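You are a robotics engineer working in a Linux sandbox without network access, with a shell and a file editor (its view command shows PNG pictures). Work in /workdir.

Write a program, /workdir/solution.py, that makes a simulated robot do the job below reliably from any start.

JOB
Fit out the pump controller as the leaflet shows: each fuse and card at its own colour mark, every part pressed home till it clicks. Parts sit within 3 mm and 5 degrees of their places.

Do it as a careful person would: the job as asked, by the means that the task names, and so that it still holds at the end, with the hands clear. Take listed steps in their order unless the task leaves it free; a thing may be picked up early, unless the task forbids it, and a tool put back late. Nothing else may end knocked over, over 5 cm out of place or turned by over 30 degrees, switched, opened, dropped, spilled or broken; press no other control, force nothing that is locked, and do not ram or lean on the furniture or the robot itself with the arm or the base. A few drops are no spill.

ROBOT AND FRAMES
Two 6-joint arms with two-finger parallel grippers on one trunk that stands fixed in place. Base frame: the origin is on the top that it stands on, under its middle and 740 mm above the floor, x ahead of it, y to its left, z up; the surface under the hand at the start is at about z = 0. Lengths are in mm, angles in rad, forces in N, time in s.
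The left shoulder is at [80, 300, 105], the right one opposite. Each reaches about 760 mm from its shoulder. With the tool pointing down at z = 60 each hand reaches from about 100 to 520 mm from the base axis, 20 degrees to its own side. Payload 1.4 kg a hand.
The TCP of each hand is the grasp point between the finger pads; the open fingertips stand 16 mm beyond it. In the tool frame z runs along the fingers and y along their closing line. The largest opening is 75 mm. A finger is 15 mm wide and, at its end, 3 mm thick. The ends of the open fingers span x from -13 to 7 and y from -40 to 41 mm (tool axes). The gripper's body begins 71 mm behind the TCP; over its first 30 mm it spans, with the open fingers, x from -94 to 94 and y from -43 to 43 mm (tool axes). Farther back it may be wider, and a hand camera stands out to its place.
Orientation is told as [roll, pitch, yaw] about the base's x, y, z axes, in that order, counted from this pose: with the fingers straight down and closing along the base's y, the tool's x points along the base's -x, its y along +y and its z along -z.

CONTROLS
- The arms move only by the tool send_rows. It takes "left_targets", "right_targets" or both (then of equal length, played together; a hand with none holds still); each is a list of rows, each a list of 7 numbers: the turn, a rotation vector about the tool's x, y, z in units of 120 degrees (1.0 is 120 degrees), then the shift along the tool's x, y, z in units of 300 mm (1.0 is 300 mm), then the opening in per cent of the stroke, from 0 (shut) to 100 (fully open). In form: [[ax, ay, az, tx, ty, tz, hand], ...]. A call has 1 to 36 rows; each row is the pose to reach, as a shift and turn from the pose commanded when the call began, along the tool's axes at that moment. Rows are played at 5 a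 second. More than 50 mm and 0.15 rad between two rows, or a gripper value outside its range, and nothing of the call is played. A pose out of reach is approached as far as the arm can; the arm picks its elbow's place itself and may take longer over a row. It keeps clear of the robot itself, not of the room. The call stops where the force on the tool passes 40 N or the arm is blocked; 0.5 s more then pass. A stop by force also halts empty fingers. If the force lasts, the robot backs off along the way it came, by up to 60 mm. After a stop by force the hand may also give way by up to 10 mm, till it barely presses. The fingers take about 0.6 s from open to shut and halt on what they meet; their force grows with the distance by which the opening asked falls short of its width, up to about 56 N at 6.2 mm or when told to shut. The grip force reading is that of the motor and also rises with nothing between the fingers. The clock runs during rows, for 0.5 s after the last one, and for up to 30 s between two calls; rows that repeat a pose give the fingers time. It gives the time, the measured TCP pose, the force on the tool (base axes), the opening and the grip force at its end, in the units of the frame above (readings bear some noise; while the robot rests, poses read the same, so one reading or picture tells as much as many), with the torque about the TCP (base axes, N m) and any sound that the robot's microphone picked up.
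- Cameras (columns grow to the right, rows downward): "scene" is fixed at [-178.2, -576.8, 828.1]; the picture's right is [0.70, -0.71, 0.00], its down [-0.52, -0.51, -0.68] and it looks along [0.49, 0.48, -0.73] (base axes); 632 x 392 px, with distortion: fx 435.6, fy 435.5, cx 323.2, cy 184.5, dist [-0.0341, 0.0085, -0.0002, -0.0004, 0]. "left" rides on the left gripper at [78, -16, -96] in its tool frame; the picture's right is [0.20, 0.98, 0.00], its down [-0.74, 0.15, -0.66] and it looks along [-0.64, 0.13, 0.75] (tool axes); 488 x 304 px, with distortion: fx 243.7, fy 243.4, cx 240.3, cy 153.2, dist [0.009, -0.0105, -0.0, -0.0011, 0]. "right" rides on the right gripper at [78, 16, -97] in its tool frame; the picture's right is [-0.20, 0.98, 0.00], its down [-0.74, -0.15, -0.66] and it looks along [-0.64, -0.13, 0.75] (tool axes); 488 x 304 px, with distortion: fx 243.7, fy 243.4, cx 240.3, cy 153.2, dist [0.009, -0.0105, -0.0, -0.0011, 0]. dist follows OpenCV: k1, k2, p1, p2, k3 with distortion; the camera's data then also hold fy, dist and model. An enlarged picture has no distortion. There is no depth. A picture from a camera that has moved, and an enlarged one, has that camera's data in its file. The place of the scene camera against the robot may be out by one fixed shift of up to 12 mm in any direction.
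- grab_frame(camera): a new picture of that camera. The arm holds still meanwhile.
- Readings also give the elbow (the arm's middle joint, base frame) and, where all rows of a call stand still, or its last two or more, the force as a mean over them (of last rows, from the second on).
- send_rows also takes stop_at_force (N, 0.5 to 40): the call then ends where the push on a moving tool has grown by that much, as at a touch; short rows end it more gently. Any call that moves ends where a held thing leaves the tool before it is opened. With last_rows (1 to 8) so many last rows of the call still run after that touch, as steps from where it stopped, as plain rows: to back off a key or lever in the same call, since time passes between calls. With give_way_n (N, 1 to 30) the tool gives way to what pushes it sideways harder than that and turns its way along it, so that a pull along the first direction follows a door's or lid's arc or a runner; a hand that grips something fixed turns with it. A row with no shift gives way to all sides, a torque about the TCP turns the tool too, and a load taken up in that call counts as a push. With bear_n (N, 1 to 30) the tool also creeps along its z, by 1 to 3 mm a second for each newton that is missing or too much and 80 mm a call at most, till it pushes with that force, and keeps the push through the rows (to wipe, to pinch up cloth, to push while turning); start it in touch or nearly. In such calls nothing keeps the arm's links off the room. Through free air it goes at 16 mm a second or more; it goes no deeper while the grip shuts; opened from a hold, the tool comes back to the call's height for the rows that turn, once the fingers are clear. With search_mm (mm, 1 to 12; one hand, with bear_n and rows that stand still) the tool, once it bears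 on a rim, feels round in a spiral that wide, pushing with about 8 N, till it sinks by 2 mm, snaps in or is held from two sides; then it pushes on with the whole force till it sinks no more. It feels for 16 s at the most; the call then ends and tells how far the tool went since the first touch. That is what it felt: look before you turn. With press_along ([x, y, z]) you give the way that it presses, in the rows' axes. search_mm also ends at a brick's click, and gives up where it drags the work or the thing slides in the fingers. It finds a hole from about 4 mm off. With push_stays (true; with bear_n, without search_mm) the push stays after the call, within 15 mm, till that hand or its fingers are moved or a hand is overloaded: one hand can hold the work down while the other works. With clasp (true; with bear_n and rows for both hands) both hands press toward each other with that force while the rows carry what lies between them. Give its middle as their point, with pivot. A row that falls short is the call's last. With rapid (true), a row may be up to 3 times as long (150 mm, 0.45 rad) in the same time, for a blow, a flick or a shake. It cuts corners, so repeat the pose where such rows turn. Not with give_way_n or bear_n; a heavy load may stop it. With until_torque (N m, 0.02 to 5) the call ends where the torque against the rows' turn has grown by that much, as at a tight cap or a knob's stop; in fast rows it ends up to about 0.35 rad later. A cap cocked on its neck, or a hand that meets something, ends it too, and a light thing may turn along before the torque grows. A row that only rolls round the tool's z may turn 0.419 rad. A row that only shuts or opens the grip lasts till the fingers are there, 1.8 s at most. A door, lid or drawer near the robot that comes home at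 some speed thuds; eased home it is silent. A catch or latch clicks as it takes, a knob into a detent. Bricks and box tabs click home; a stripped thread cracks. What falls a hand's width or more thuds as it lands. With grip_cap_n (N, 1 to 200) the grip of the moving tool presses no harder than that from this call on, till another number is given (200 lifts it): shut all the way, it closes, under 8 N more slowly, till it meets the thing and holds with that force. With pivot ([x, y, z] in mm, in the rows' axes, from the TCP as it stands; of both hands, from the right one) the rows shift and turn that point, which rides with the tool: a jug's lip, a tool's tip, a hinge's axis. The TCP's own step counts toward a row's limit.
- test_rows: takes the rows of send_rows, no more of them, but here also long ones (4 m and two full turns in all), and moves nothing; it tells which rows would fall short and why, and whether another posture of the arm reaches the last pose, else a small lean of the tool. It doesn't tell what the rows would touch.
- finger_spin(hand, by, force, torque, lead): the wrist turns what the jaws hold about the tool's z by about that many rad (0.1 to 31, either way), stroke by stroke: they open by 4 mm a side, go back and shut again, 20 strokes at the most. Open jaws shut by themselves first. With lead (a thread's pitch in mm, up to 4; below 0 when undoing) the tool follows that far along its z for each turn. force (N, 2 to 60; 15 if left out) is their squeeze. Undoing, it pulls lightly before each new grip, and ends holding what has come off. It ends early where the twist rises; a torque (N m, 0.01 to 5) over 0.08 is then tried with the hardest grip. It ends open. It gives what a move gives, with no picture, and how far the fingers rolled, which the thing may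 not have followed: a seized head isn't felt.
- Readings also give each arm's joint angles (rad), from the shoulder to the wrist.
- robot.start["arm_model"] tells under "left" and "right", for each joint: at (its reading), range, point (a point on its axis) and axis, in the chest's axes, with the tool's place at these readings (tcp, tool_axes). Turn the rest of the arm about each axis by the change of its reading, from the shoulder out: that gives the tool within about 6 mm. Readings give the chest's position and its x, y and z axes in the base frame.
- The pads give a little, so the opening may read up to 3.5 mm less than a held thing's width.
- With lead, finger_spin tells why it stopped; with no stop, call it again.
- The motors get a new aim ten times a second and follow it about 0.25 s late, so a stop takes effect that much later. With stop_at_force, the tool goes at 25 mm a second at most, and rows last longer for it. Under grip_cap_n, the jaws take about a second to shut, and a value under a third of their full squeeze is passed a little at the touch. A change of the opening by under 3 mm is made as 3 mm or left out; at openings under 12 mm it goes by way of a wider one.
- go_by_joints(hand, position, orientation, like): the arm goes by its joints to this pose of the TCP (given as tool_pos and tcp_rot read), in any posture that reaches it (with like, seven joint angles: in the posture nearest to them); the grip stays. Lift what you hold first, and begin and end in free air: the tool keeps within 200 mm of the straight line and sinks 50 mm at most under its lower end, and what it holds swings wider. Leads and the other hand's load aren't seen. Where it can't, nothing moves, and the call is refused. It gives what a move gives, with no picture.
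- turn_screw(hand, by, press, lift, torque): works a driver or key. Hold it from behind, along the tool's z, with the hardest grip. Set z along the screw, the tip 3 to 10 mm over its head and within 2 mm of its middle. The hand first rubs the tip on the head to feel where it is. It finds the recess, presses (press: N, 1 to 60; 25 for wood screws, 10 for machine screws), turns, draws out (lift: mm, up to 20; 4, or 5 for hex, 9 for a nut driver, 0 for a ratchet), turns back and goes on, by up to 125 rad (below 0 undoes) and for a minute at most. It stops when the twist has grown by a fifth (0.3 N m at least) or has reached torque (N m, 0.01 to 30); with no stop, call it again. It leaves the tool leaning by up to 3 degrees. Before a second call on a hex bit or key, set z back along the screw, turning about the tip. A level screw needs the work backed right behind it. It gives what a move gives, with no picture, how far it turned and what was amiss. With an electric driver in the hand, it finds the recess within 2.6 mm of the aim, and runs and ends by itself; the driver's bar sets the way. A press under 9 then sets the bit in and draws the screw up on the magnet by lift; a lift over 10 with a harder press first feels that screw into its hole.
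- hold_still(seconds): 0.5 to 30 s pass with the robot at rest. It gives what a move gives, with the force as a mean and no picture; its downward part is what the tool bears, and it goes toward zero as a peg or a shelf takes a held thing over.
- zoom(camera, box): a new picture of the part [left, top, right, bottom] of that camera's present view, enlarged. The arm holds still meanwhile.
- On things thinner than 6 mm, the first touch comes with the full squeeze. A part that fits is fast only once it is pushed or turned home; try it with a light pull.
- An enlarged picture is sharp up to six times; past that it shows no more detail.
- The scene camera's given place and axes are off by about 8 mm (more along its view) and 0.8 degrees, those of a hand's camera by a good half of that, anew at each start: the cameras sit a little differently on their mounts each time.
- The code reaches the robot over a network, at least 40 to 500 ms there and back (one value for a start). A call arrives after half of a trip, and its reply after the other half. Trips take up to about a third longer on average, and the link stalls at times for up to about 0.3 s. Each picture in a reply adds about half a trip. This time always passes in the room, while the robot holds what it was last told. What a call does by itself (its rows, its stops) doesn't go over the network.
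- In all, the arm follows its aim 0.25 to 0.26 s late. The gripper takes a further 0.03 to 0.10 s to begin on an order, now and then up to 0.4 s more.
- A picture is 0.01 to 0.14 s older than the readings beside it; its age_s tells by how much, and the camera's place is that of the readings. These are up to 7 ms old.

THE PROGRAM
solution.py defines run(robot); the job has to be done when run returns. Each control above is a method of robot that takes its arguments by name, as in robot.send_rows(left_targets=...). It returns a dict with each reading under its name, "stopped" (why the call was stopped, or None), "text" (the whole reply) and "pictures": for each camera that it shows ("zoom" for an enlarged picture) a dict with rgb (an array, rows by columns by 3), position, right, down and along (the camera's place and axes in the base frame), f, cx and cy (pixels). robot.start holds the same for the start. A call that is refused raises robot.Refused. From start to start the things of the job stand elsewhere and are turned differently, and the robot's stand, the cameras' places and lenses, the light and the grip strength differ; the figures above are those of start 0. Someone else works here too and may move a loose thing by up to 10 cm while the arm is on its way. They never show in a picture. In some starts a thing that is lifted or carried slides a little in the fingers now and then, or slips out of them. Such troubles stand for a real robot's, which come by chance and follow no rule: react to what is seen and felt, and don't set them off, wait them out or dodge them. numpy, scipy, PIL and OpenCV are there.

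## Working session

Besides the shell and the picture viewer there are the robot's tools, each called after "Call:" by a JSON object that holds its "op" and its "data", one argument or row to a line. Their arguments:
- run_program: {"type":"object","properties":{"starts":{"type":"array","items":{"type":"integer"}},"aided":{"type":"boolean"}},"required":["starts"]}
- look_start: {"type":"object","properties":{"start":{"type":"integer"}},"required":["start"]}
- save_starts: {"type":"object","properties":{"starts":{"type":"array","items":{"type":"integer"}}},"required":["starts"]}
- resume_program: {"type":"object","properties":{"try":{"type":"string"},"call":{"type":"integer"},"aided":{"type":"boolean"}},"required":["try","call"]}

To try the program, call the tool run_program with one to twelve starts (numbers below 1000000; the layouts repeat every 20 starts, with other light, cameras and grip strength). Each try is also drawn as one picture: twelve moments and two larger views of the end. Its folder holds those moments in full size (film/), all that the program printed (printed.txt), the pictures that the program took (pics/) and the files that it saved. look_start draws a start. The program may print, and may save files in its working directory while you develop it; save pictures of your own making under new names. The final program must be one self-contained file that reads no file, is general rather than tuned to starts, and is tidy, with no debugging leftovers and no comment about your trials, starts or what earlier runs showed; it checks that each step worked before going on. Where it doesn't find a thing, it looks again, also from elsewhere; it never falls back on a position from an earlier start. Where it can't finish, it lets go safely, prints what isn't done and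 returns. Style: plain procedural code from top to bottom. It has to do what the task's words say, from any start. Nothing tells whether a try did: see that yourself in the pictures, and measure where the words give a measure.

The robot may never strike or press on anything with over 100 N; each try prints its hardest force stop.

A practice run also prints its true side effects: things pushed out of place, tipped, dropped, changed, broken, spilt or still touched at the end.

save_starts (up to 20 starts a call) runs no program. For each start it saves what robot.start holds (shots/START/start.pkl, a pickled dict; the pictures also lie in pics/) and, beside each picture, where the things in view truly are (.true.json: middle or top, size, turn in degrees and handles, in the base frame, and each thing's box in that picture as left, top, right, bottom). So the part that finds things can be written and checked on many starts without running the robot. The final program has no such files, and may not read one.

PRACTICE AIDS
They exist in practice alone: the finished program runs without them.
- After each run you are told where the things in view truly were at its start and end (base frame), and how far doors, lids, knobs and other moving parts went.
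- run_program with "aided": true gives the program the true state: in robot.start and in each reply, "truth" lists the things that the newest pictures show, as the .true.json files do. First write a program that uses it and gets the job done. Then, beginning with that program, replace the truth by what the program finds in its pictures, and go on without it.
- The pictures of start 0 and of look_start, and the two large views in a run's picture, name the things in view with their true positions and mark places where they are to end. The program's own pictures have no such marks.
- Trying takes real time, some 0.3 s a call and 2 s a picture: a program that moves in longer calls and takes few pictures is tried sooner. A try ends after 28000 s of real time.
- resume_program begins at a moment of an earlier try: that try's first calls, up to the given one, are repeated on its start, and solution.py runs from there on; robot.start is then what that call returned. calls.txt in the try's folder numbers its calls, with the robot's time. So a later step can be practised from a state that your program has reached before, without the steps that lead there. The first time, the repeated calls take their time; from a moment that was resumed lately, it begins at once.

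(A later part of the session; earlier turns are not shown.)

View /workdir/runs/003_start7/film.png

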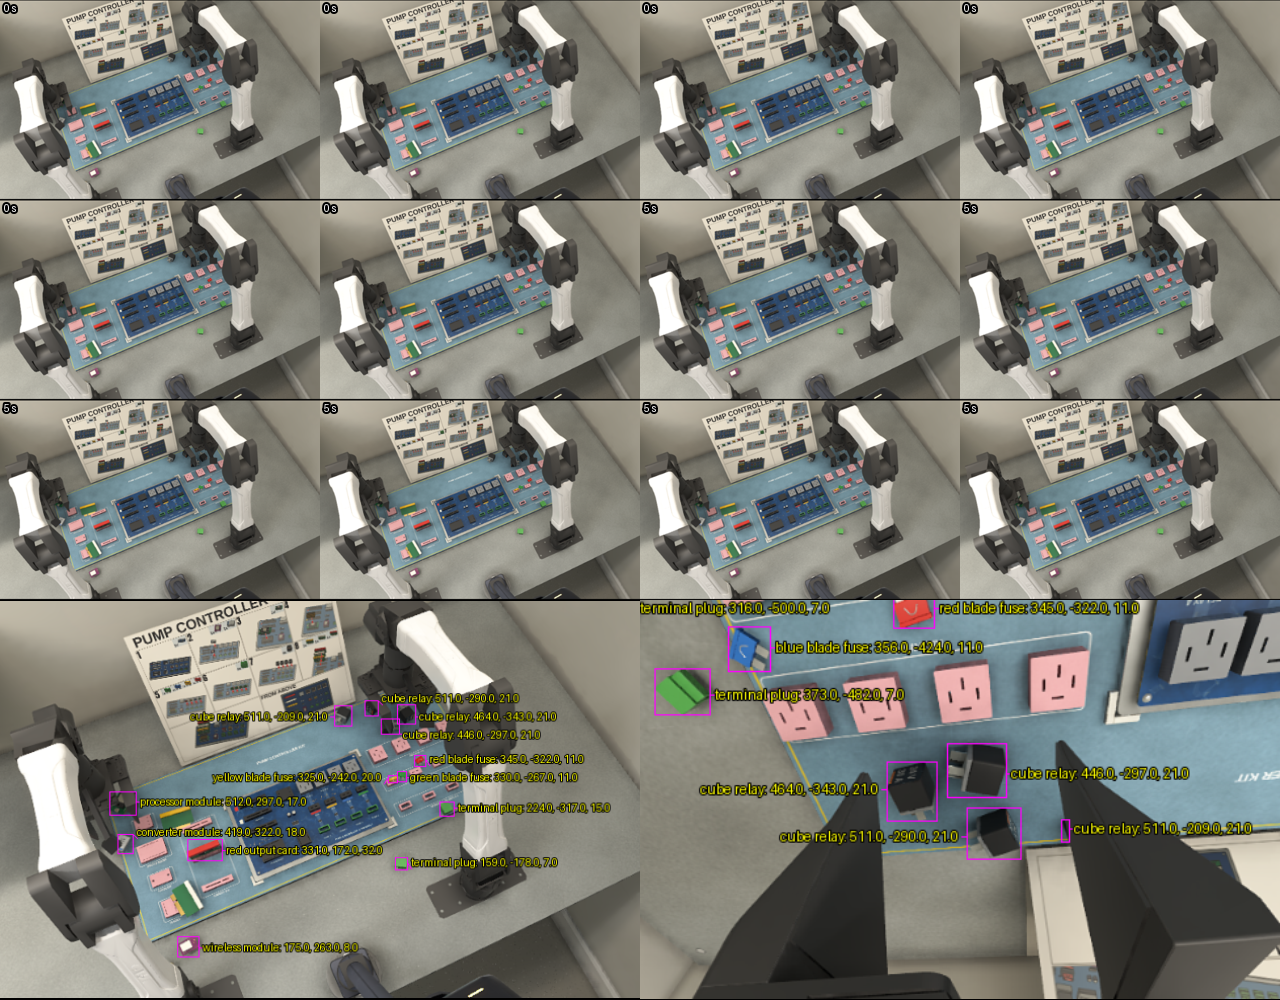

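```bash
cd /workdir; python3 -c "
import cv2,numpy as np
ims=[cv2.imread(f'runs/003_start7/z{i}_zoom.png') for i in range(8)]
cv2.imwrite('v/a.png',np.vstack([np.hstack(ims[0:2]),np.hstack(ims[2:4])]))
cv2.imwrite('v/b.png',np.vstack([np.hstack(ims[4:6]),np.hstack(ims[6:8])]))
"
```

```text
(no output)
```

View /workdir/v/a.png

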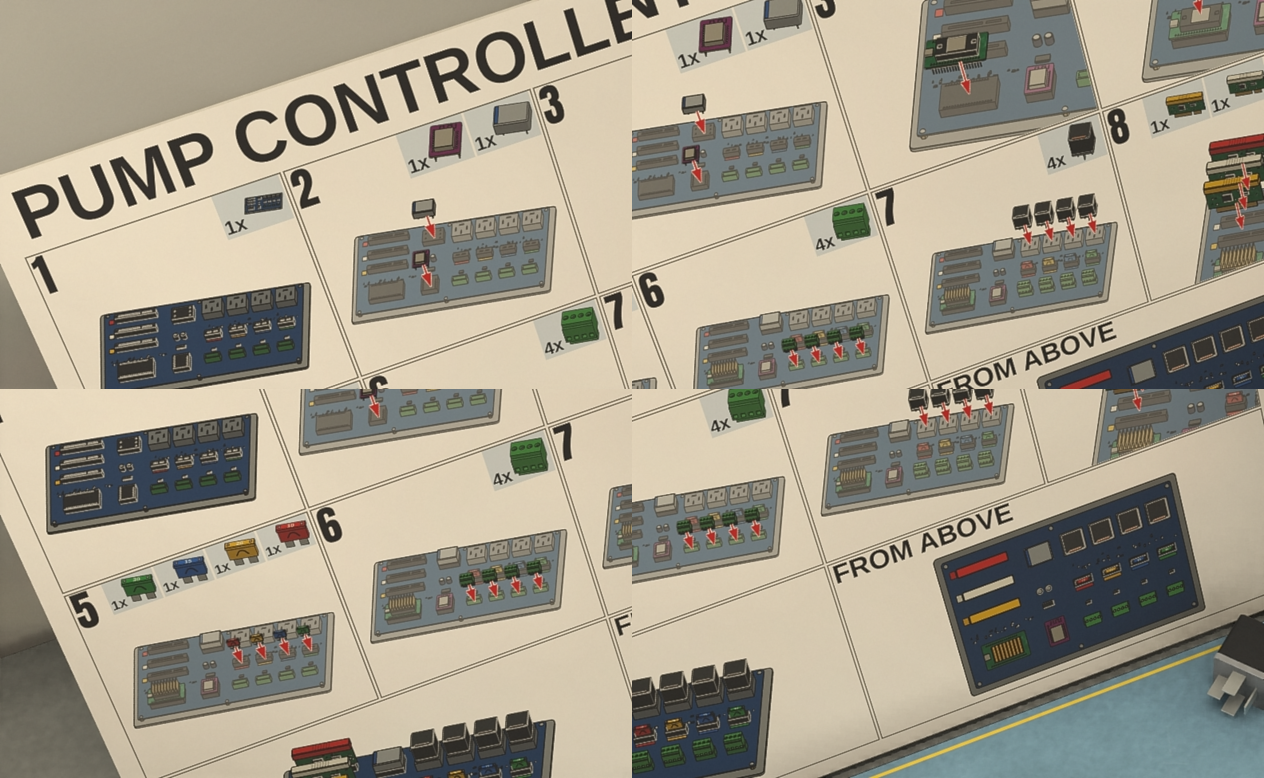

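View /workdir/v/b.png

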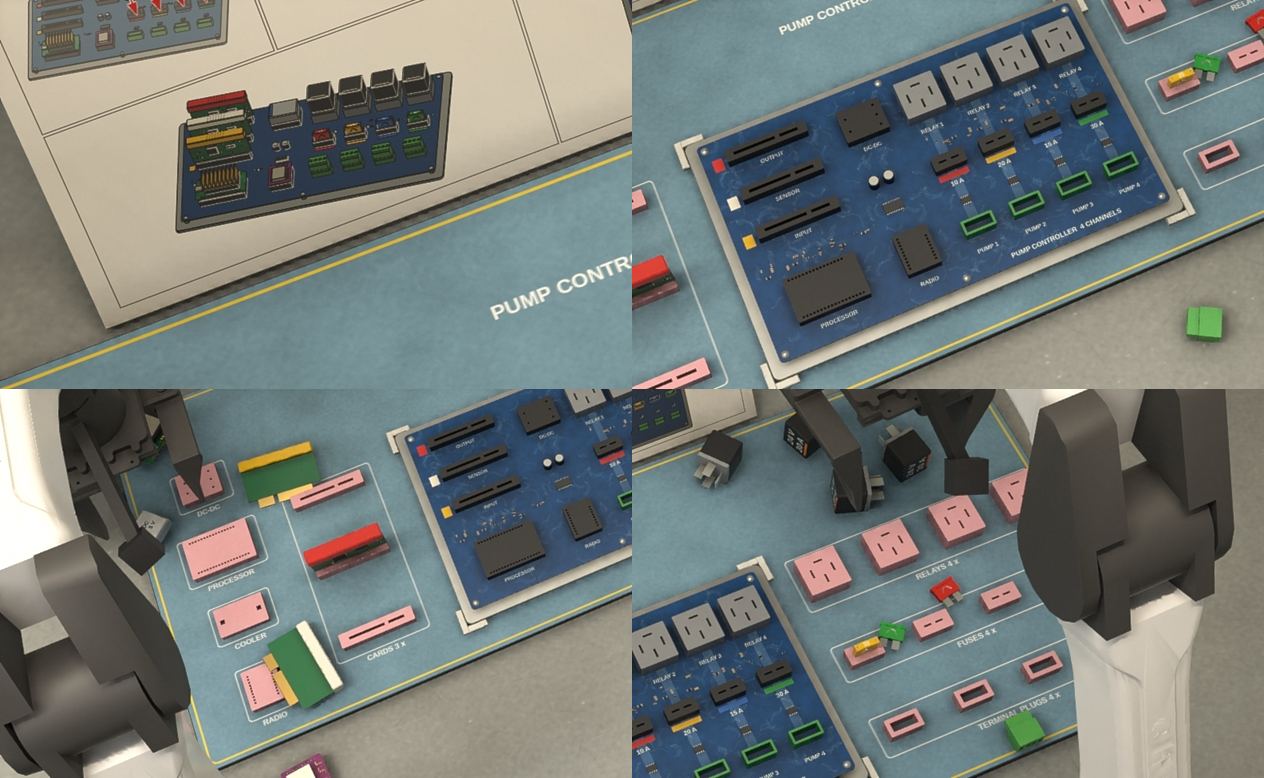

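Call:
{"op": "save_starts", "data": {
  "starts": [20,21,27,47]
}}

```text
shots/20: start.pkl, pics/000_scene.true.json, pics/000_right.true.json, pics/000_left.true.json
shots/21: start.pkl, pics/000_scene.true.json, pics/000_right.true.json, pics/000_left.true.json
shots/27: start.pkl, pics/000_scene.true.json, pics/000_right.true.json, pics/000_left.true.json
shots/47: start.pkl, pics/000_scene.true.json, pics/000_right.true.json, pics/000_left.true.json
```

```bash
cd /workdir; python3 -c "
import json,pickle,numpy as np
for s in (7,27,47,0,20,1,21):
    d=json.load(open(f'shots/{s}/pics/000_scene.true.json'))
    print(s,[(t['centre'],t['yaw']) for t in d['things'][:4]], json.load(open(f'shots/{s}/pics/000_scene.json')))
for s in list(range(20))+[20,27,47]:
    d=pickle.load(open(f'shots/{s}/start.pkl','rb'))
    p=d['pictures']
    print(s,d['left_tool_pos'],d['left_tcp_rot'],d['right_tool_pos'],d['right_tcp_rot'],d['chest position'],p['scene']['f'],p['left']['f'],p['right']['f'],p['left']['rgb'].shape,d['arm_model']['left']['point'][0])
"; pip list 2>/dev/null | head -40; free -g; which gcc cc g++ clang
```

```text
7 [([419.0, 322.0, 18.0], -46.0), ([175.0, 263.0, 8.0], -174.0), ([512.0, 297.0, 17.0], -45.0), ([345.0, -322.0, 11.0], 100.0)] {'position': [-68.6, 89.7, 1062.8], 'right': [-0.3903, -0.9207, 0.0], 'down': [-0.8402, 0.3561, -0.4089], 'along': [0.3765, -0.1596, -0.9126], 'f': 532.7, 'cx': 323.2, 'cy': 184.5, 'fy': 532.5, 'dist': [-0.0341, 0.0085, -0.0002, -0.0004, 0], 'model': 'radial', 'age_s': 0.115}
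27 [([419.0, 322.0, 18.0], -46.0), ([175.0, 263.0, 8.0], -174.0), ([512.0, 297.0, 17.0], -45.0), ([156.0, 321.0, 11.0], 60.0)] {'position': [-43.3, 906.7, 966.7], 'right': [-0.9281, -0.3723, 0.0], 'down': [-0.2524, 0.6292, -0.7351], 'along': [0.2737, -0.6823, -0.6779], 'f': 537.6, 'cx': 323.2, 'cy': 184.5, 'fy': 537.4, 'dist': [-0.0341, 0.0085, -0.0002, -0.0004, 0], 'model': 'radial', 'age_s': 0.049}
47 [([419.0, 322.0, 18.0], -46.0), ([175.0, 263.0, 8.0], -174.0), ([512.0, 297.0, 17.0], -45.0), ([156.0, 321.0, 11.0], 60.0)] {'position': [-36.3, 843.9, 1042.7], 'right': [-0.9528, -0.3036, 0.0], 'down': [-0.2216, 0.6953, -0.6837], 'along': [0.2076, -0.6514, -0.7297], 'f': 537.6, 'cx': 323.2, 'cy': 184.5, 'fy': 537.4, 'dist': [-0.0341, 0.0085, -0.0002, -0.0004, 0], 'model': 'radial', 'age_s': 0.046}
0 [([414.0, 306.0, 18.0], -90.0), ([191.0, 338.0, 8.0], -109.0), ([478.0, 197.0, 17.0], 114.0), ([264.0, 321.0, 19.0], -26.0)] {'position': [-178.2, -576.8, 828.1], 'right': [0.7025, -0.7117, 0.0], 'down': [-0.5187, -0.512, -0.6847], 'along': [0.4873, 0.481, -0.7288], 'f': 435.6, 'cx': 323.2, 'cy': 184.5, 'fy': 435.5, 'dist': [-0.0341, 0.0085, -0.0002, -0.0004, 0], 'model': 'radial', 'age_s': 0.038}
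20 [([414.0, 306.0, 18.0], -90.0), ([191.0, 338.0, 8.0], -109.0), ([478.0, 197.0, 17.0], 114.0), ([264.0, 321.0, 19.0], -26.0)] {'position': [78.5, 14.7, 1078.9], 'right': [-0.3019, -0.9534, 0.0], 'down': [-0.9311, 0.2948, -0.215], 'along': [0.2049, -0.0649, -0.9766], 'f': 485.7, 'cx': 323.2, 'cy': 184.5, 'fy': 485.6, 'dist': [-0.0341, 0.0085, -0.0002, -0.0004, 0], 'model': 'radial', 'age_s': 0.123}
1 [([406.0, 418.0, 18.0], 123.0), ([522.0, 337.0, 17.0], -175.0), ([136.0, 421.0, 11.0], 1.0), ([325.0, -254.0, 20.0], -90.0)] {'position': [47.5, 105.8, 1052.8], 'right': [-0.1233, -0.9924, 0.0], 'down': [-0.9636, 0.1198, -0.239], 'along': [0.2372, -0.0295, -0.971], 'f': 468.8, 'cx': 323.2, 'cy': 184.5, 'fy': 468.7, 'dist': [-0.0341, 0.0085, -0.0002, -0.0004, 0], 'model': 'radial', 'age_s': 0.029}
21 [([406.0, 418.0, 18.0], 123.0), ([279.0, 395.0, 17.0], 140.0), ([522.0, 337.0, 17.0], -175.0), ([136.0, 421.0, 11.0], 1.0)] {'position': [-47.3, 457.8, 910.2], 'right': [-0.7847, -0.6199, 0.0], 'down': [-0.5345, 0.6766, -0.5065], 'along': [0.3139, -0.3974, -0.8623], 'f': 385.5, 'cx': 323.2, 'cy': 184.5, 'fy': 385.4, 'dist': [-0.0341, 0.0085, -0.0002, -0.0004, 0], 'model': 'radial', 'age_s': 0.089}
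0 [399.2, 296.8, 117.4] [-0.003, 0.015, 0.0] [246.9, -488.9, 119.3] [-0.005, 0.004, 0.001] [0.0, 0.0, 105.0] 435.6 243.7 243.7 (304, 488, 3) [60.0, 300.0, -40.9]
1 [396.8, 297.1, 112.5] [-0.003, 0.024, 0.0] [398.4, -297.9, 119.3] [0.0, 0.026, 0.005] [-0.0, -0.1, 104.7] 468.8 243.7 243.7 (304, 488, 3) [60.0, 300.0, -40.9]
2 [397.6, 296.7, 115.8] [-0.003, 0.019, 0.0] [395.9, -297.8, 123.0] [0.002, 0.035, -0.002] [0.1, 0.0, 105.0] 537.6 243.7 243.7 (304, 488, 3) [60.0, 300.0, -40.9]
3 [397.8, 297.0, 114.5] [-0.004, 0.019, 0.0] [397.5, -297.4, 121.8] [0.002, 0.028, 0.0] [0.0, 0.0, 105.0] 443.2 243.7 243.7 (304, 488, 3) [60.0, 300.0, -40.9]
4 [238.9, 461.0, 122.7] [-0.01, 0.003, -0.004] [187.0, -628.3, 120.5] [-0.014, 0.003, -0.003] [-0.1, 0.3, 105.1] 488.1 243.7 243.7 (304, 488, 3) [60.0, 300.0, -40.9]
5 [396.6, 297.3, 113.7] [-0.004, 0.026, 0.002] [398.1, -297.4, 120.5] [0.002, 0.028, -0.002] [0.1, 0.1, 104.8] 537.6 243.7 243.7 (304, 488, 3) [60.0, 300.0, -40.9]
6 [398.5, 297.3, 114.0] [0.0, 0.018, 0.002] [399.2, -296.9, 126.3] [0.003, 0.021, 0.002] [0.1, 0.0, 105.1] 440.6 243.7 243.7 (304, 488, 3) [60.0, 300.0, -40.9]
7 [396.9, 297.0, 111.5] [-0.003, 0.024, 0.0] [398.2, -297.2, 118.7] [0.002, 0.028, -0.002] [0.1, -0.0, 105.0] 532.7 243.7 243.7 (304, 488, 3) [60.0, 300.0, -40.9]
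8 [397.6, 297.8, 113.9] [0.004, 0.019, 0.002] [397.7, -297.3, 120.7] [0.002, 0.028, 0.0] [0.1, -0.0, 105.0] 537.6 243.7 243.7 (304, 488, 3) [60.0, 300.0, -40.9]
9 [386.2, 222.4, 139.5] [0.012, 0.03, 0.001] [398.2, -297.5, 125.0] [0.002, 0.009, 0.0] [0.1, 0.1, 105.1] 537.6 243.7 243.7 (304, 488, 3) [60.0, 300.0, -40.9]
10 [398.4, 297.0, 112.6] [-0.003, 0.017, 0.0] [398.0, -296.8, 119.1] [0.004, 0.029, 0.002] [0.0, -0.3, 104.9] 428.9 243.7 243.7 (304, 488, 3) [60.0, 300.0, -40.9]
11 [387.8, 220.2, 124.2] [0.0, 0.023, 0.0] [209.4, -517.9, 120.6] [-0.012, 0.003, 0.0] [0.1, 0.0, 105.1] 535.1 243.7 243.7 (304, 488, 3) [60.0, 300.0, -40.9]
12 [398.5, 296.9, 104.4] [-0.003, 0.017, 0.0] [233.4, -499.4, 119.4] [-0.003, 0.004, 0.003] [0.1, -0.1, 105.0] 415.4 243.7 243.7 (304, 488, 3) [60.0, 300.0, -40.9]
13 [398.2, 297.1, 119.2] [-0.004, 0.017, 0.002] [395.9, -297.1, 122.6] [0.002, 0.037, -0.002] [-0.0, -0.0, 105.0] 451.2 243.7 243.7 (304, 488, 3) [60.0, 300.0, -40.9]
14 [236.1, 460.3, 118.2] [-0.009, 0.021, 0.002] [187.3, -627.5, 120.4] [-0.012, 0.0, -0.004] [0.1, -0.0, 104.9] 358.1 243.7 243.7 (304, 488, 3) [60.0, 300.0, -40.9]
15 [397.7, 297.1, 112.9] [-0.005, 0.019, 0.001] [398.1, -296.9, 119.5] [0.003, 0.03, 0.002] [0.1, -0.1, 105.0] 466.1 243.7 243.7 (304, 488, 3) [60.0, 300.0, -40.9]
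16 [395.1, 297.0, 115.1] [-0.004, 0.03, 0.002] [397.4, -297.3, 120.7] [0.002, 0.031, 0.0] [0.1, -0.0, 104.9] 537.6 243.7 243.7 (304, 488, 3) [60.0, 300.0, -40.9]
17 [397.9, 297.2, 107.2] [-0.002, 0.019, 0.0] [398.8, -296.8, 118.9] [0.003, 0.028, 0.0] [-0.1, 0.1, 104.9] 506.4 243.7 243.7 (304, 488, 3) [60.0, 300.0, -40.9]
18 [298.4, 242.8, 127.0] [0.0, 0.018, 0.0] [170.7, -537.1, 120.8] [-0.014, 0.004, 0.0] [-0.1, 0.1, 105.0] 391.4 243.7 243.7 (304, 488, 3) [60.0, 300.0, -40.9]
19 [397.0, 296.9, 114.1] [-0.005, 0.021, 0.0] [397.5, -297.0, 121.1] [0.003, 0.032, 0.002] [0.1, 0.0, 105.1] 537.6 243.7 243.7 (304, 488, 3) [60.0, 300.0, -40.9]
20 [398.8, 296.6, 117.5] [-0.005, 0.016, 0.0] [246.9, -488.8, 119.4] [-0.005, 0.003, 0.002] [-0.0, -0.0, 105.2] 485.7 243.7 243.7 (304, 488, 3) [60.0, 300.0, -40.9]
27 [397.1, 296.9, 111.4] [-0.003, 0.025, 0.0] [398.0, -297.1, 118.8] [0.002, 0.03, -0.002] [-0.0, -0.1, 105.0] 537.6 243.7 243.7 (304, 488, 3) [60.0, 300.0, -40.9]
47 [396.9, 296.8, 111.4] [-0.004, 0.024, 0.0] [397.8, -297.1, 118.7] [0.002, 0.03, -0.001] [-0.2, -0.0, 105.0] 537.6 243.7 243.7 (304, 488, 3) [60.0, 300.0, -40.9]
               total        used        free      shared  buff/cache   available
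Mem:               3           0           3           0           0           3
Swap:              0           0           0which: no gcc in (/usr/local/sbin:/usr/local/bin:/usr/sbin:/usr/bin:/sbin:/bin)
which: no cc in (/usr/local/sbin:/usr/local/bin:/usr/sbin:/usr/bin:/sbin:/bin)
which: no g++ in (/usr/local/sbin:/usr/local/bin:/usr/sbin:/usr/bin:/sbin:/bin)
which: no clang in (/usr/local/sbin:/usr/local/bin:/usr/sbin:/usr/bin:/sbin:/bin)
```

```bash
mkdir -p /workdir/dev && cd /workdir && cat > dev/base.py <<'EOF'
import numpy as np, cv2, time, pickle, os, sys
from scipy.spatial.transform import Rotation as Rot
DOWN=np.diag([-1.,1,-1])
def rv(v): return cv2.Rodrigues(np.asarray(v,float))[0]
def vr(R): return Rot.from_matrix(R).as_rotvec()
def pose(R=None,p=(0,0,0)):
    T=np.eye(4)
    if R is not None: T[:3,:3]=R
    T[:3,3]=p
    return T
def inv(T):
    return pose(T[:3,:3].T,-T[:3,:3].T@T[:3,3])
def rpy(r): return Rot.from_euler('xyz',r).as_matrix()@DOWN
def tool(r,h): return pose(rpy(r[h+'_tcp_rot']),r[h+'_tool_pos'])
J=[0,1,3,4,5,6]
def joints(r,h): return np.array(r[h+'_joint angles'])[J]
def arm_of(start,h):
    m=start['arm_model'][h]; c=np.array([0,0,105.])
    ax=np.array(m['axis'])[J]; ax/=np.linalg.norm(ax,axis=1)[:,None]
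    U,_,V=np.linalg.svd(np.array(m['tool_axes']).T)
    return dict(at=np.array(m['at'])[J],pt=np.array(m['point'])[J]+c,ax=ax,rng=np.array(m['range'])[J],T=pose(U@V,np.array(m['tcp'])+c))
def fk(a,q,jac=False):
    T=np.eye(4); A=[];P=[]
    for i in range(6):
        A.append(T[:3,:3]@a['ax'][i]);P.append(T[:3,:3]@a['pt'][i]+T[:3,3])
        R=rv(a['ax'][i]*(q[i]-a['at'][i]))
        T=T@pose(R,a['pt'][i]-R@a['pt'][i])
    T=T@a['T']
    if jac:
        A=np.array(A);P=np.array(P)
        return T,np.vstack([np.cross(A,T[:3,3]-P).T,A.T])
    return T
def ik(a,T,q0):
    q=np.array(q0,float)
    for it in range(60):
        F,Jm=fk(a,q,True)
        e=np.r_[T[:3,3]-F[:3,3],200*vr(T[:3,:3]@F[:3,:3].T)]
        if np.abs(e).max()<1e-3: break
        Jm[3:]*=200
        d=np.linalg.solve(Jm.T@Jm+4*np.eye(6),Jm.T@e)
        q+=d*min(1,0.3/np.abs(d).max())
    ok=np.abs(e).max()<0.1 and np.all(q>a['rng'][:,0]+.01) and np.all(q<a['rng'][:,1]-.01)
    return q,ok
def look(p,yaw=0,pitch=0,roll=0):
    return pose(rv([0,0,np.radians(yaw)])@rv([0,-np.radians(pitch),0])@rv([np.radians(roll),0,0])@DOWN,p)
class Bot:
    def __init__(s,robot):
        s.r=robot; s.last=robot.start; s.log=[]
        s.arm={h:arm_of(robot.start,h) for h in('left','right')} if 'arm_model' in robot.start else pickle.load(open('/workdir/dev/arms.pkl','rb'))
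        s.cmd={h:tool(robot.start,h) for h in s.arm}; s.open={h:100 for h in s.arm}
        s.q={h:joints(robot.start,h) for h in s.arm}
    def call(s,name,tag='',**k):
        t=time.time()
        r=getattr(s.r,name)(**k)
        if 'time_s' in r: s.last=r
        s.log.append(dict(name=name,tag=tag,args=k,r=r,state={a:b for a,b in s.last.items() if a not in('pictures','text','truth','arm_model')},cmd={h:c.copy() for h,c in s.cmd.items()},wall=time.time()-t))
        return r
    def sync(s,h,T):
        s.cmd[h]=T.copy()
        r=s.call('go_by_joints',hand=h,position=list(T[:3,3]),orientation=list(Rot.from_matrix(T[:3,:3]@DOWN).as_euler('xyz')))
        s.q[h]=ik(s.arm[h],T,joints(r,h))[0]
        return r
    def rows(s,h,Ts,opening=None,tag='',**k):
        if opening is not None: s.open[h]=opening
        for i in range(0,len(Ts),36):
            C=inv(s.cmd[h]); rows=[]
            for T in Ts[i:i+36]:
                D=C@T; rows.append([*map(float,vr(D[:3,:3])/np.radians(120)),*map(float,D[:3,3]/300),float(s.open[h])])
            s.cmd[h]=T.copy()
            r=s.call('send_rows',tag,**{h+'_targets':rows},**k)
            if r['stopped']: print('STOP',r['stopped']); break
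        s.q[h]=ik(s.arm[h],s.cmd[h],s.q[h])[0]
        return r
    def line(s,h,T,step=40,**k):
        C=s.cmd[h]; D=inv(C)@T; w=vr(D[:3,:3])
        n=int(max(np.linalg.norm(D[:3,3])/step,np.linalg.norm(w)/0.13))+1
        return s.rows(h,[C@pose(rv(w*u),D[:3,3]*u) for u in np.arange(1,n+1)/n],**k)
    def go(s,h,T,**k):
        q1,ok=ik(s.arm[h],T,s.q[h])
        if not ok: print('unreachable',h,T[:3,3],q1.round(2)); return None
        q0=s.q[h]; n=1
        while True:
            Ts=[fk(s.arm[h],q0+(q1-q0)*u) for u in np.arange(n+1)/n]
            Ds=[inv(a)@b for a,b in zip(Ts,Ts[1:])]
            if max(np.linalg.norm(D[:3,3]) for D in Ds)<42 and max(np.linalg.norm(vr(D[:3,:3])) for D in Ds)<0.13: break
            n+=1
        return s.rows(h,Ts[1:],**k)
    def zoom(s,cam,box,tag=''):
        return s.call('zoom',tag,camera=cam,box=[float(b) for b in box])['pictures']['zoom']
    def zoom_at(s,cam,P,span,tag=''):
        if cam=='scene': p=s.r.start['pictures']['scene']; c=pose(np.array([p['right'],p['down'],p['along']]).T,p['position']); W,H=632,392
        else:
            p=s.r.start['pictures'][cam]; c=tool(s.last,cam)@inv(tool(s.r.start,cam))@pose(np.array([p['right'],p['down'],p['along']]).T,p['position']); W,H=488,304
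        x=inv(c)@np.r_[P,1]; u=p['cx']+p['f']*x[0]/x[2]; v=p['cy']+p['f']*x[1]/x[2]
        w=np.clip(span*p['f']/x[2],W/6,W); hh=w*H/W
        u=np.clip(u,w/2,W-w/2); v=np.clip(v,hh/2,H-hh/2)
        return s.zoom(cam,[u-w/2,v-hh/2,u+w/2,v+hh/2],tag)
    def save(s,name='log.pkl'):
        pickle.dump(dict(start=s.r.start,log=s.log),open(name,'wb'))
EOF
cat > solution.py <<'EOF'
import sys; sys.path.insert(0,'/workdir/dev')
from base import *
def run(robot):
    b=Bot(robot)
    t0=time.time()
    try:
        b.sync('right',look([330,-300,120]))
        print(b.last['text'])
        b.sync('left',look([330,300,120]))
        h='right'
        # small steps
        C=b.cmd[h].copy()
        for ax in range(3):
            for d in [1,2,3,4,6,8,10,9,8,6,4,2,0,-2,-4,-6,-4,-2,0]:
                T=C.copy(); T[ax,3]+=d
                b.rows(h,[T],tag=f'step{ax}')
        print('steps',time.time()-t0)
        for p,yaw,pitch,roll in [([330,-100,110],30,0,0),([330,-100,90],0,0,0),([300,-60,100],0,30,0),([400,-60,120],0,38,0),([330,-60,120],0,38,0),([330,-60,120],60,30,0),([330,-60,120],-50,10,0),([330,-100,100],90,0,0),([330,-150,100],0,10,30),([330,-150,100],0,10,-30),([330,-330,120],0,38,0)]:
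            r=b.go(h,look(p,yaw,pitch,roll),tag='pose')
            if r: b.zoom(h,[0,0,488,304],'full')
        print('poses',time.time()-t0)
    finally:
        b.save()
EOF
```

```text
(no output)
```

Call:
{"op": "run_program", "data": {
  "starts": [7],
  "aided": true
}}

```text
start 7: the program ran to its end; ended at 78 s after 81 calls; force stops 0; side effects: none; picture: runs/005_start7/film.png
truly, at the start (base frame, mm): converter module middle [419.0, 322.0, 18.0], turned -46.0 degrees; wireless module middle [175.0, 263.0, 8.0], turned -174.0 degrees; processor module middle [512.0, 297.0, 17.0], turned -45.0 degrees; red blade fuse middle [345.0, -322.0, 11.0], turned 100.0 degrees; yellow blade fuse middle [325.0, -242.0, 20.0], turned -90.0 degrees; blue blade fuse middle [356.0, -424.0, 11.0], turned -42.0 degrees; green blade fuse middle [330.0, -267.0, 11.0], turned 53.0 degrees; terminal plug middle [159.0, -178.0, 7.0], turned -29.0 degrees; terminal plug middle [224.0, -317.0, 15.0], turned -89.0 degrees; terminal plug middle [373.0, -482.0, 7.0], turned 21.0 degrees; terminal plug middle [316.0, -500.0, 7.0], turned 160.0 degrees; cube relay middle [511.0, -209.0, 21.0], turned 155.0 degrees; cube relay middle [446.0, -297.0, 21.0], turned -142.0 degrees; cube relay middle [511.0, -290.0, 21.0], turned -122.0 degrees; cube relay middle [464.0, -343.0, 21.0], turned 82.0 degrees; red output card middle [331.0, 172.0, 32.0], turned -90.0 degrees
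truly, at the end (base frame, mm): converter module middle [419.0, 322.0, 18.0], turned -46.0 degrees; wireless module middle [175.0, 263.0, 8.0], turned -174.0 degrees; processor module middle [512.0, 297.0, 17.0], turned -45.0 degrees; finned cooler middle [156.0, 321.0, 11.0], turned 60.0 degrees; red blade fuse middle [345.0, -322.0, 11.0], turned 100.0 degrees; yellow blade fuse middle [325.0, -242.0, 20.0], turned -90.0 degrees; blue blade fuse middle [356.0, -424.0, 11.0], turned -42.0 degrees; green blade fuse middle [330.0, -267.0, 11.0], turned 53.0 degrees; terminal plug middle [159.0, -178.0, 7.0], turned -29.0 degrees; terminal plug middle [224.0, -317.0, 15.0], turned -89.0 degrees; terminal plug middle [373.0, -482.0, 7.0], turned 21.0 degrees; cube relay middle [511.0, -209.0, 21.0], turned 155.0 degrees; cube relay middle [446.0, -297.0, 21.0], turned -142.0 degrees; cube relay middle [511.0, -290.0, 21.0], turned -122.0 degrees; cube relay middle [464.0, -343.0, 21.0], turned 82.0 degrees; red output card middle [331.0, 172.0, 32.0], turned -90.0 degrees
time_s: 1.1
left_tool_pos: [396.9, 296.8, 111.5]
left_tcp_rot: [-0.005, 0.024, 0.0]
left_contact_force: [0.5, 0.0, 0.1]
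left_torque: [-0.02, -0.04, -0.02]
left_width: 74.9
left_gripper_force: 0.0
left_joint angles: [0.007, 0.45, 0.0, 1.33, 1.386, 1.566, 0.005]
left_elbow: [195.0, 299.0, 343.0]
right_tool_pos: [330.7, -299.7, 119.7]
right_tcp_rot: [0.002, 0.007, 0.002]
right_contact_force: [3.4, 1.0, 1.0]
right_torque: [-0.01, 0.02, 0.05]
right_width: 74.9
right_gripper_force: 0.1
right_joint angles: [0.0, 0.168, 0.0, 1.665, 1.316, 1.569, -0.002]
right_elbow: [123.8, -300.0, 364.9]
chest position: [0.1, -0.0, 105.0]
chest axes: [[1.0, 0.0, 0.0], [0.0, 1.0, 0.0], [0.0, 0.0, 1.0]]
steps 79.40323281288147
poses 134.2376790046692
```

```bash
cd /workdir; cat > /tmp/a.py <<'EOF'
import sys; sys.path.insert(0,'/workdir/dev')
from base import *
np.set_printoptions(precision=2,suppress=True,linewidth=200)
d=pickle.load(open('runs/005_start7/log.pkl','rb'))
arms={h:arm_of(d['start'],h) for h in('left','right')}
pickle.dump(arms,open('dev/arms.pkl','wb'))
a=arms['right']; tl=0
ims=[]
for e in d['log']:
    if e['name']=='zoom':
        p=e['r']['pictures']['zoom']; ims.append(p['rgb'][:,:,::-1]); print('zoom',round(e['wall'],1),p['f'],p['cx'],p['cy'],p['rgb'].shape); continue
    s=e['state']; T=tool(s,'right'); q=joints(s,'right'); C=e['cmd']['right']
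    qc,_=ik(a,C,q); qm,_=ik(a,T,q)
    F=fk(a,q)
    print(e['tag'],'%.1f %.1f'%(e['wall'],s['time_s']-tl),C[:3,3],T[:3,3]-C[:3,3],'dq',(qm-qc)*1000,'fkerr',F[:3,3]-T[:3,3],'F',s['right_contact_force']); tl=s['time_s']
while len(ims)%3: ims.append(ims[0]*0)
cv2.imwrite('v/a.png',np.vstack([np.hstack(ims[i:i+3]) for i in range(0,len(ims),3)]))
EOF
python3 /tmp/a.py
```

```text
 1.4 1.1 [ 330. -300.  120.] [ 0.7  0.3 -0.3] dq [ 0.18  9.16 -8.29  6.13 -1.99 -1.82] fkerr [-0.13 -0.08  0.07] F [3.4, 1.0, 1.0]
 1.8 1.0 [ 330. -300.  120.] [ 0.1  0.8 -0.8] dq [ 3.11  6.91 -3.67  3.75  0.01 -0.89] fkerr [ 0.17 -0.28 -0.15] F [1.5, -0.5, 0.7]
step0 1.0 0.8 [ 331. -300.  120.] [-0.9  0.6 -0.8] dq [ 2.19  3.09  0.8   3.11 -0.    0.19] fkerr [ 0.17 -0.08 -0.15] F [0.5, 0.2, 0.8]
step0 1.2 0.9 [ 332. -300.  120.] [-1.9  0.6 -0.8] dq [ 2.19 -0.74  5.28  2.46 -0.    0.19] fkerr [ 0.17 -0.08 -0.15] F [-0.1, 0.1, -0.6]
step0 1.2 0.8 [ 333. -300.  120.] [-2.3  0.8 -0.5] dq [ 2.96 -5.99  9.55 -0.56 -0.   -0.04] fkerr [ 0.31 -0.28  0.17] F [-0.5, 0.8, -0.9]
step0 1.1 0.9 [ 334. -300.  120.] [-2.   0.3 -0.2] dq [ 1.23 -5.8   7.98 -0.18  0.   -0.77] fkerr [0.26 0.22 0.16] F [-2.2, -0.2, -0.4]
step0 1.9 0.8 [ 336. -300.  120.] [-1.4  0.7 -0.9] dq [ 2.34 -5.3   9.86 -4.56  0.    1.34] fkerr [-0.03 -0.17  0.2 ] F [-2.1, 0.5, 0.7]
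step0 1.1 0.8 [ 338. -300.  120.] [-1.2  0.5 -0.5] dq [ 1.7  -6.43  9.31 -4.88  0.    0.7 ] fkerr [-0.15  0.03  0.18] F [-1.4, 0.1, 0.1]
step0 1.3 0.9 [ 340. -300.  120.] [-1.4  0.4 -0.3] dq [ 1.38 -7.22  9.52 -4.3   0.    0.38] fkerr [0.11 0.13 0.1 ] F [-4.0, 0.2, -1.5]
step0 1.1 0.8 [ 339. -300.  120.] [ 0.1  0.2 -0.3] dq [ 0.76 -2.38  3.52 -4.15 -0.   -0.25] fkerr [-0.15 -0.22  0.06] F [0.9, 0.4, 1.0]
step0 1.2 0.9 [ 338. -300.  120.] [ 0.   0.5 -1.2] dq [ 1.83  0.08  4.66 -4.74  0.   -0.17] fkerr [-0.27  0.03 -0.09] F [3.1, 0.3, 1.2]
step0 1.1 0.8 [ 336. -300.  120.] [ 0.   0.6 -1. ] dq [ 2.01  3.78  0.17  0.06 -0.    1.01] fkerr [ 0.44 -0.07  0.21] F [0.9, -0.7, 0.3]
step0 1.8 0.8 [ 334. -300.  120.] [ 0.5  0.7 -0.7] dq [ 2.33  3.82 -1.4  -0.42 -0.    1.33] fkerr [ 0.12 -0.17  0.25] F [1.8, -0.6, 0.7]
step0 1.3 0.9 [ 332. -300.  120.] [-0.1  0.6 -1. ] dq [ 2.32  4.32 -0.23  0.91  0.   -0.68] fkerr [ 0.16 -0.08  0.24] F [-1.4, 0.0, -0.5]
step0 1.2 0.8 [ 330. -300.  120.] [ 0.9  0.3 -0.6] dq [ 1.09  7.18 -5.31  2.13 -0.    0.09] fkerr [-0.15 -0.32 -0.19] F [0.3, 0.2, 0.5]
step0 1.4 0.8 [ 328. -300.  120.] [ 0.1  0.1 -0.9] dq [ 0.32  5.07 -1.44  1.36 -0.    0.32] fkerr [-0.43 -0.12 -0.13] F [1.7, 0.4, 0.1]
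step0 1.2 0.9 [ 326. -300.  120.] [ 0.2  0.7 -0.3] dq [ 2.39  4.48 -3.27  2.79 -0.01  1.39] fkerr [ 0.09 -0.19 -0.04] F [0.5, 0.2, 0.3]
step0 1.0 0.8 [ 324. -300.  120.] [-0.5  0.9 -0.3] dq [ 3.07  1.81 -0.17  2.36 -0.01  2.07] fkerr [ 0.18 -0.13  0.34] F [3.1, 0.8, 0.3]
step0 2.1 0.9 [ 326. -300.  120.] [-2.2  0.2 -1.1] dq [ 0.65 -4.59 10.34 -1.75 -0.    0.65] fkerr [ 0.14 -0.22  0.1 ] F [-1.0, 0.5, -1.2]
step0 1.3 0.8 [ 328. -300.  120.] [-0.6  0.9  0.2] dq [ 3.17 -4.15  3.65 -1.51  0.    1.17] fkerr [ 0.11 -0.39 -0.26] F [-4.5, -0.1, -2.1]
step0 1.3 0.8 [ 330. -300.  120.] [-0.6  0.9  0. ] dq [ 3.15 -4.13  4.46 -2.33  0.    1.15] fkerr [ 0.17 -0.38  0.37] F [-1.5, 0.0, -1.0]
step1 1.2 0.9 [ 330. -299.  120.] [-0.5  0.4  0. ] dq [ 1.56 -3.75  4.02 -2.27  0.01 -0.44] fkerr [0.07 0.06 0.37] F [-0.8, -0.1, -0.8]
step1 1.4 0.8 [ 330. -298.  120.] [-0.3 -0.2 -0.1] dq [-0.34 -3.91  4.43 -3.52  0.01 -2.34] fkerr [ 0.11 -0.34  0.43] F [-0.5, -0.9, 0.5]
step1 1.2 0.8 [ 330. -297.  120.] [-0.4  0.2 -0.3] dq [ 0.94 -3.34  4.72 -3.39  0.02 -1.06] fkerr [ 0.21 -0.13  0.38] F [-1.5, -0.4, -0.8]
step1 1.7 0.9 [ 330. -296.  120.] [-0.3 -0.4  0. ] dq [-0.98 -1.16  1.36 -0.19 -0.   -2.98] fkerr [-0.33 -0.49 -0.08] F [-4.6, -0.5, -2.4]
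step1 1.1 0.8 [ 330. -294.  120.] [-0.3  0.4 -0.1] dq [ 1.6  -2.94  3.47 -2.53  0.04 -0.4 ] fkerr [ 0.09  0.08 -0.07] F [-0.1, -0.3, -0.1]
step1 1.3 0.9 [ 330. -292.  120.] [ 0.1 -0.3 -0.1] dq [-0.66 -1.47  1.77 -2.29  0.04 -2.66] fkerr [ 0.19 -0.22 -0.15] F [-0.9, 0.2, 0.0]
step1 0.9 0.8 [ 330. -290.  120.] [-0.1  0.   0.1] dq [ 0.32 -2.22  1.85 -1.62  0.06 -1.68] fkerr [ 0.3  -0.32  0.15] F [-0.9, -0.7, 0.5]
step1 1.0 0.8 [ 330. -291.  120.] [ 0.2 -0.2  0.3] dq [-0.63 -1.12 -0.22 -0.65  0.05 -0.63] fkerr [ 0.03 -0.02 -0.05] F [0.1, -0.1, -0.4]
step1 1.0 0.9 [ 330. -292.  120.] [0.3 0.6 0.2] dq [ 1.91 -0.65 -0.38 -0.97  0.06  1.91] fkerr [-0.04  0.09 -0.45] F [-1.0, -0.8, -0.4]
step1 1.9 0.8 [ 330. -294.  120.] [0.1 1.6 0. ] dq [ 5.39 -1.32  1.19 -1.87  0.05  3.39] fkerr [ 0.19 -0.12 -0.25] F [-0.6, 0.4, 0.4]
step1 1.2 0.8 [ 330. -296.  120.] [ 0.3  1.8 -0.1] dq [ 5.73 -0.58  0.73 -2.15  0.04  5.73] fkerr [ 0.04 -0.48 -0.15] F [-1.6, 0.2, -0.6]
step1 1.4 0.9 [ 330. -298.  120.] [0.3 1.3 0. ] dq [ 4.14 -0.66  0.42 -1.76  0.02  4.14] fkerr [ 0.56 -0.17  0.17] F [-0.3, 0.1, -0.3]
step1 1.3 0.8 [ 330. -300.  120.] [0.5 1.3 0.2] dq [ 4.14  0.06 -1.21 -0.85  0.01  4.14] fkerr [ 0.37 -0.38 -0.03] F [-0.9, 1.3, -1.0]
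step1 1.2 0.9 [ 330. -302.  120.] [ 0.7  1.3 -0.1] dq [ 4.14 -0.11  0.   -2.89 -0.01  4.14] fkerr [ 0.17 -0.27  0.27] F [-0.2, 0.1, -0.5]
step1 1.0 0.8 [ 330. -304.  120.] [0.9 1.2 0.2] dq [ 3.84  1.53 -2.92 -0.61 -0.02  3.84] fkerr [-0.04 -0.1  -0.03] F [-0.9, 0.3, -0.4]
step1 2.0 0.8 [ 330. -306.  120.] [0.5 1.  0.2] dq [ 3.19 -0.02 -1.12 -0.86 -0.03  3.19] fkerr [ 0.33 -0.06 -0.03] F [-1.0, -0.4, 0.0]
step1 1.5 0.8 [ 330. -304.  120.] [0.5 0.8 0.2] dq [ 2.97  0.01 -1.15 -0.86 -0.03 -0.03] fkerr [-0.12 -0.14  0.05] F [2.0, -0.8, 0.9]
step1 1.4 0.9 [ 330. -302.  120.] [ 0.6 -0.2  0.1] dq [-0.35  0.44 -1.26 -1.18 -0.02 -2.35] fkerr [ 0.27 -0.12  0.07] F [1.0, 0.1, -0.5]
step1 1.1 0.8 [ 330. -300.  120.] [ 0.4 -0.3  0.2] dq [-0.68 -1.25  0.15 -1.9  -0.01 -2.68] fkerr [ 0.48  0.19 -0.03] F [0.8, -0.1, 0.3]
step2 1.0 0.9 [ 330. -300.  121.] [-0.3 -1.2 -0.3] dq [-3.82  0.72  0.7   0.58  0.01 -3.82] fkerr [-0.03  0.24 -0.31] F [0.4, -1.2, -2.1]
step2 1.1 0.8 [ 330. -300.  122.] [-0.6 -0.3 -0.8] dq [-0.67  0.51  3.1  -0.61  0.01 -2.67] fkerr [-0.2  -0.35 -0.22] F [-0.2, -0.6, 0.0]
step2 2.2 0.8 [ 330. -300.  123.] [-0.6 -0.3 -1.8] dq [-0.67  0.56  7.01 -4.57  0.01 -2.67] fkerr [-0.2  -0.35 -0.22] F [0.0, 0.2, -0.8]
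step2 1.0 0.9 [ 330. -300.  124.] [-0.6 -1.1 -1.1] dq [-3.51 -0.41  5.19 -2.78  0.01 -3.51] fkerr [0.07 0.14 0.05] F [-0.6, 0.2, -2.1]
step2 1.3 0.8 [ 330. -300.  126.] [-0.2 -0.4 -0.7] dq [-1.28 -0.77  3.67 -2.9  -0.   -1.28] fkerr [ 0.16 -0.25 -0.17] F [0.5, 0.4, -1.3]
step2 1.3 0.9 [ 330. -300.  128.] [ 0.2  0.7 -0.4] dq [ 2.51  0.76  0.7  -1.46 -0.    0.51] fkerr [-0.24 -0.18 -0.2 ] F [-1.9, -0.7, -0.6]
step2 1.3 0.8 [ 330. -300.  130.] [ 0.1 -0.5  0.3] dq [-1.87  0.41 -1.67  1.26  0.    0.13] fkerr [-0.18 -0.06 -0.37] F [-5.1, -0.1, -2.3]
step2 1.4 0.8 [ 330. -300.  129.] [ 0.6 -0.1  1.1] dq [-0.32  0.53 -5.33  2.8  -0.   -0.32] fkerr [ 0.04  0.08 -0.3 ] F [0.6, 0.7, 0.0]
step2 2.1 0.9 [ 330. -300.  128.] [ 0.5 -0.1  2.1] dq [-0.32  0.2  -8.9   6.71 -0.   -0.32] fkerr [-0.1   0.08 -0.26] F [0.8, 0.5, -0.8]
step2 1.2 0.8 [ 330. -300.  126.] [-0.7  0.4  1.1] dq [ 1.56 -0.82 -3.05  5.87  0.   -0.44] fkerr [ 0.18  0.12 -0.11] F [0.6, -0.8, 0.8]
step2 1.0 0.8 [ 330. -300.  124.] [-0.3 -0.3  0.1] dq [-0.95 -1.15  0.95  0.21 -0.   -0.95] fkerr [0.5  0.28 0.23] F [0.7, 0.7, 0.5]
step2 1.2 0.9 [ 330. -300.  122.] [-0.2  0.   0.8] dq [ 0.   -0.8  -2.24  3.04  0.    0.  ] fkerr [ 0.15 -0.02  0.06] F [0.4, 0.0, 0.2]
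step2 1.4 0.8 [ 330. -300.  120.] [0.  0.7 1.5] dq [ 2.51 -0.1  -5.83  5.93  0.    0.51] fkerr [ 0.42 -0.18  0.02] F [0.3, -0.6, 0.9]
step2 1.5 0.8 [ 330. -300.  118.] [-0.1  0.3  1.2] dq [ 0.96 -0.5  -4.17  4.68 -0.    0.96] fkerr [-0.26 -0.32 -0.07] F [0.5, 0.2, 0.7]
step2 1.7 0.9 [ 330. -300.  116.] [-0.2 -0.2  0.4] dq [-0.64 -0.82 -0.63  1.45  0.   -0.64] fkerr [ 0.    0.18 -0.09] F [1.2, 0.0, 1.6]
step2 1.4 0.8 [ 330. -300.  114.] [0.3 0.9 0.9] dq [ 3.14 -0.85 -2.93  1.78  0.    1.14] fkerr [-0.07 -0.38  0.06] F [-0.8, -0.9, 0.5]
step2 1.5 0.9 [ 330. -300.  116.] [-0.1  0.4 -0.9] dq [ 1.55 -0.25  3.86 -3.61  0.   -0.45] fkerr [-0.15  0.12 -0.05] F [-0.4, -0.7, 0.4]
step2 1.4 0.8 [ 330. -300.  118.] [-1.2 -0.3 -2. ] dq [-0.96 -1.56 10.27 -5.72  0.   -0.96] fkerr [ 0.25  0.19 -0.31] F [0.3, -0.5, -0.6]
step2 1.5 0.8 [ 330. -300.  120.] [-0.3 -0.4 -0.5] dq [-1.28 -1.1   3.27 -2.17 -0.   -1.28] fkerr [ 0.19 -0.25 -0.17] F [-0.2, 0.6, -0.3]
pose 2.8 1.9 [ 330. -100.  110.] [-0.8  0.2 -1.4] dq [  1.15  -9.43  17.77 -15.5   -1.28   0.74] fkerr [-0.06 -0.16 -0.04] F [0.0, 0.0, 0.7]
zoom 1.6 241.6 239.1 155.2 (308, 488, 3)
pose 2.4 1.8 [ 330. -100.   90.] [-0.4  0.9 -0.8] dq [ 3.15  4.78 -3.    1.82  0.08 -1.85] fkerr [-0.32  0.45  0.08] F [4.7, 4.2, 1.6]
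zoom 1.3 241.6 239.1 155.2 (308, 488, 3)
pose 2.5 1.9 [300. -60. 100.] [ 1.2 -0.1 -1.1] dq [-5.35  6.17 -3.42  0.08 -5.22 -1.81] fkerr [-0.33  0.35  0.12] F [3.1, 3.2, 1.4]
zoom 1.0 241.6 239.1 155.2 (308, 488, 3)
pose 2.3 1.5 [400. -60. 120.] [-1.7 -1.1 -0.5] dq [ 1.04 -6.69  9.83 -1.77  1.41  2.96] fkerr [ 0.2  -0.05  0.22] F [1.0, 2.3, 1.6]
zoom 1.3 241.6 239.1 155.2 (308, 488, 3)
pose 2.1 1.2 [330. -60. 120.] [-0.  -0.3 -1.6] dq [-1.58  1.97  3.08 -2.19 -2.02  1.68] fkerr [0.3  0.31 0.59] F [3.0, 2.2, 1.0]
zoom 1.1 241.6 239.1 155.2 (308, 488, 3)
pose 3.5 2.7 [330. -60. 120.] [-1.4  0.4 -0.6] dq [ 3.7  -3.47  6.22 -3.76  1.73  3.56] fkerr [-0.06  0.09 -0.53] F [-0.1, 0.6, -3.1]
zoom 1.1 241.6 239.1 155.2 (308, 488, 3)
pose 4.9 4.1 [330. -60. 120.] [-0.6  0.4  0.3] dq [-0.25 -2.73  2.78 -2.35 -4.57 -2.28] fkerr [-0.43 -0.35  0.09] F [-2.0, -2.1, -1.9]
zoom 1.4 241.6 239.1 155.2 (308, 488, 3)
pose 7.1 4.7 [ 330. -100.  100.] [-0.2 -1.3  0.3] dq [-1.69  0.14 -0.67  4.7   1.63  0.11] fkerr [ 0.25  0.06 -0.08] F [-4.2, -4.0, -2.0]
zoom 1.3 241.6 239.1 155.2 (308, 488, 3)
pose 4.5 3.4 [ 330. -150.  100.] [-1.3  0.3 -0.3] dq [ 2.8  -2.67  3.3   0.45  1.01 -2.59] fkerr [ 0.08 -0.05  0.24] F [2.7, -0.6, 2.2]
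zoom 1.6 241.6 239.1 155.2 (308, 488, 3)
pose 4.4 2.6 [ 330. -150.  100.] [-1.  -0.   0.4] dq [-1.12 -8.51  7.59 -5.33 -6.21 -1.16] fkerr [0.27 0.44 0.17] F [-2.8, -2.2, -1.8]
zoom 1.0 241.6 239.1 155.2 (308, 488, 3)
pose 3.9 2.6 [ 330. -330.  120.] [ 1.1 -0.6 -1.2] dq [-5.25 12.4  -5.54  1.33 -7.31 -4.9 ] fkerr [-0.12 -0.07  0.08] F [2.9, 0.7, 1.6]
zoom 1.7 241.6 239.1 155.2 (308, 488, 3)
```

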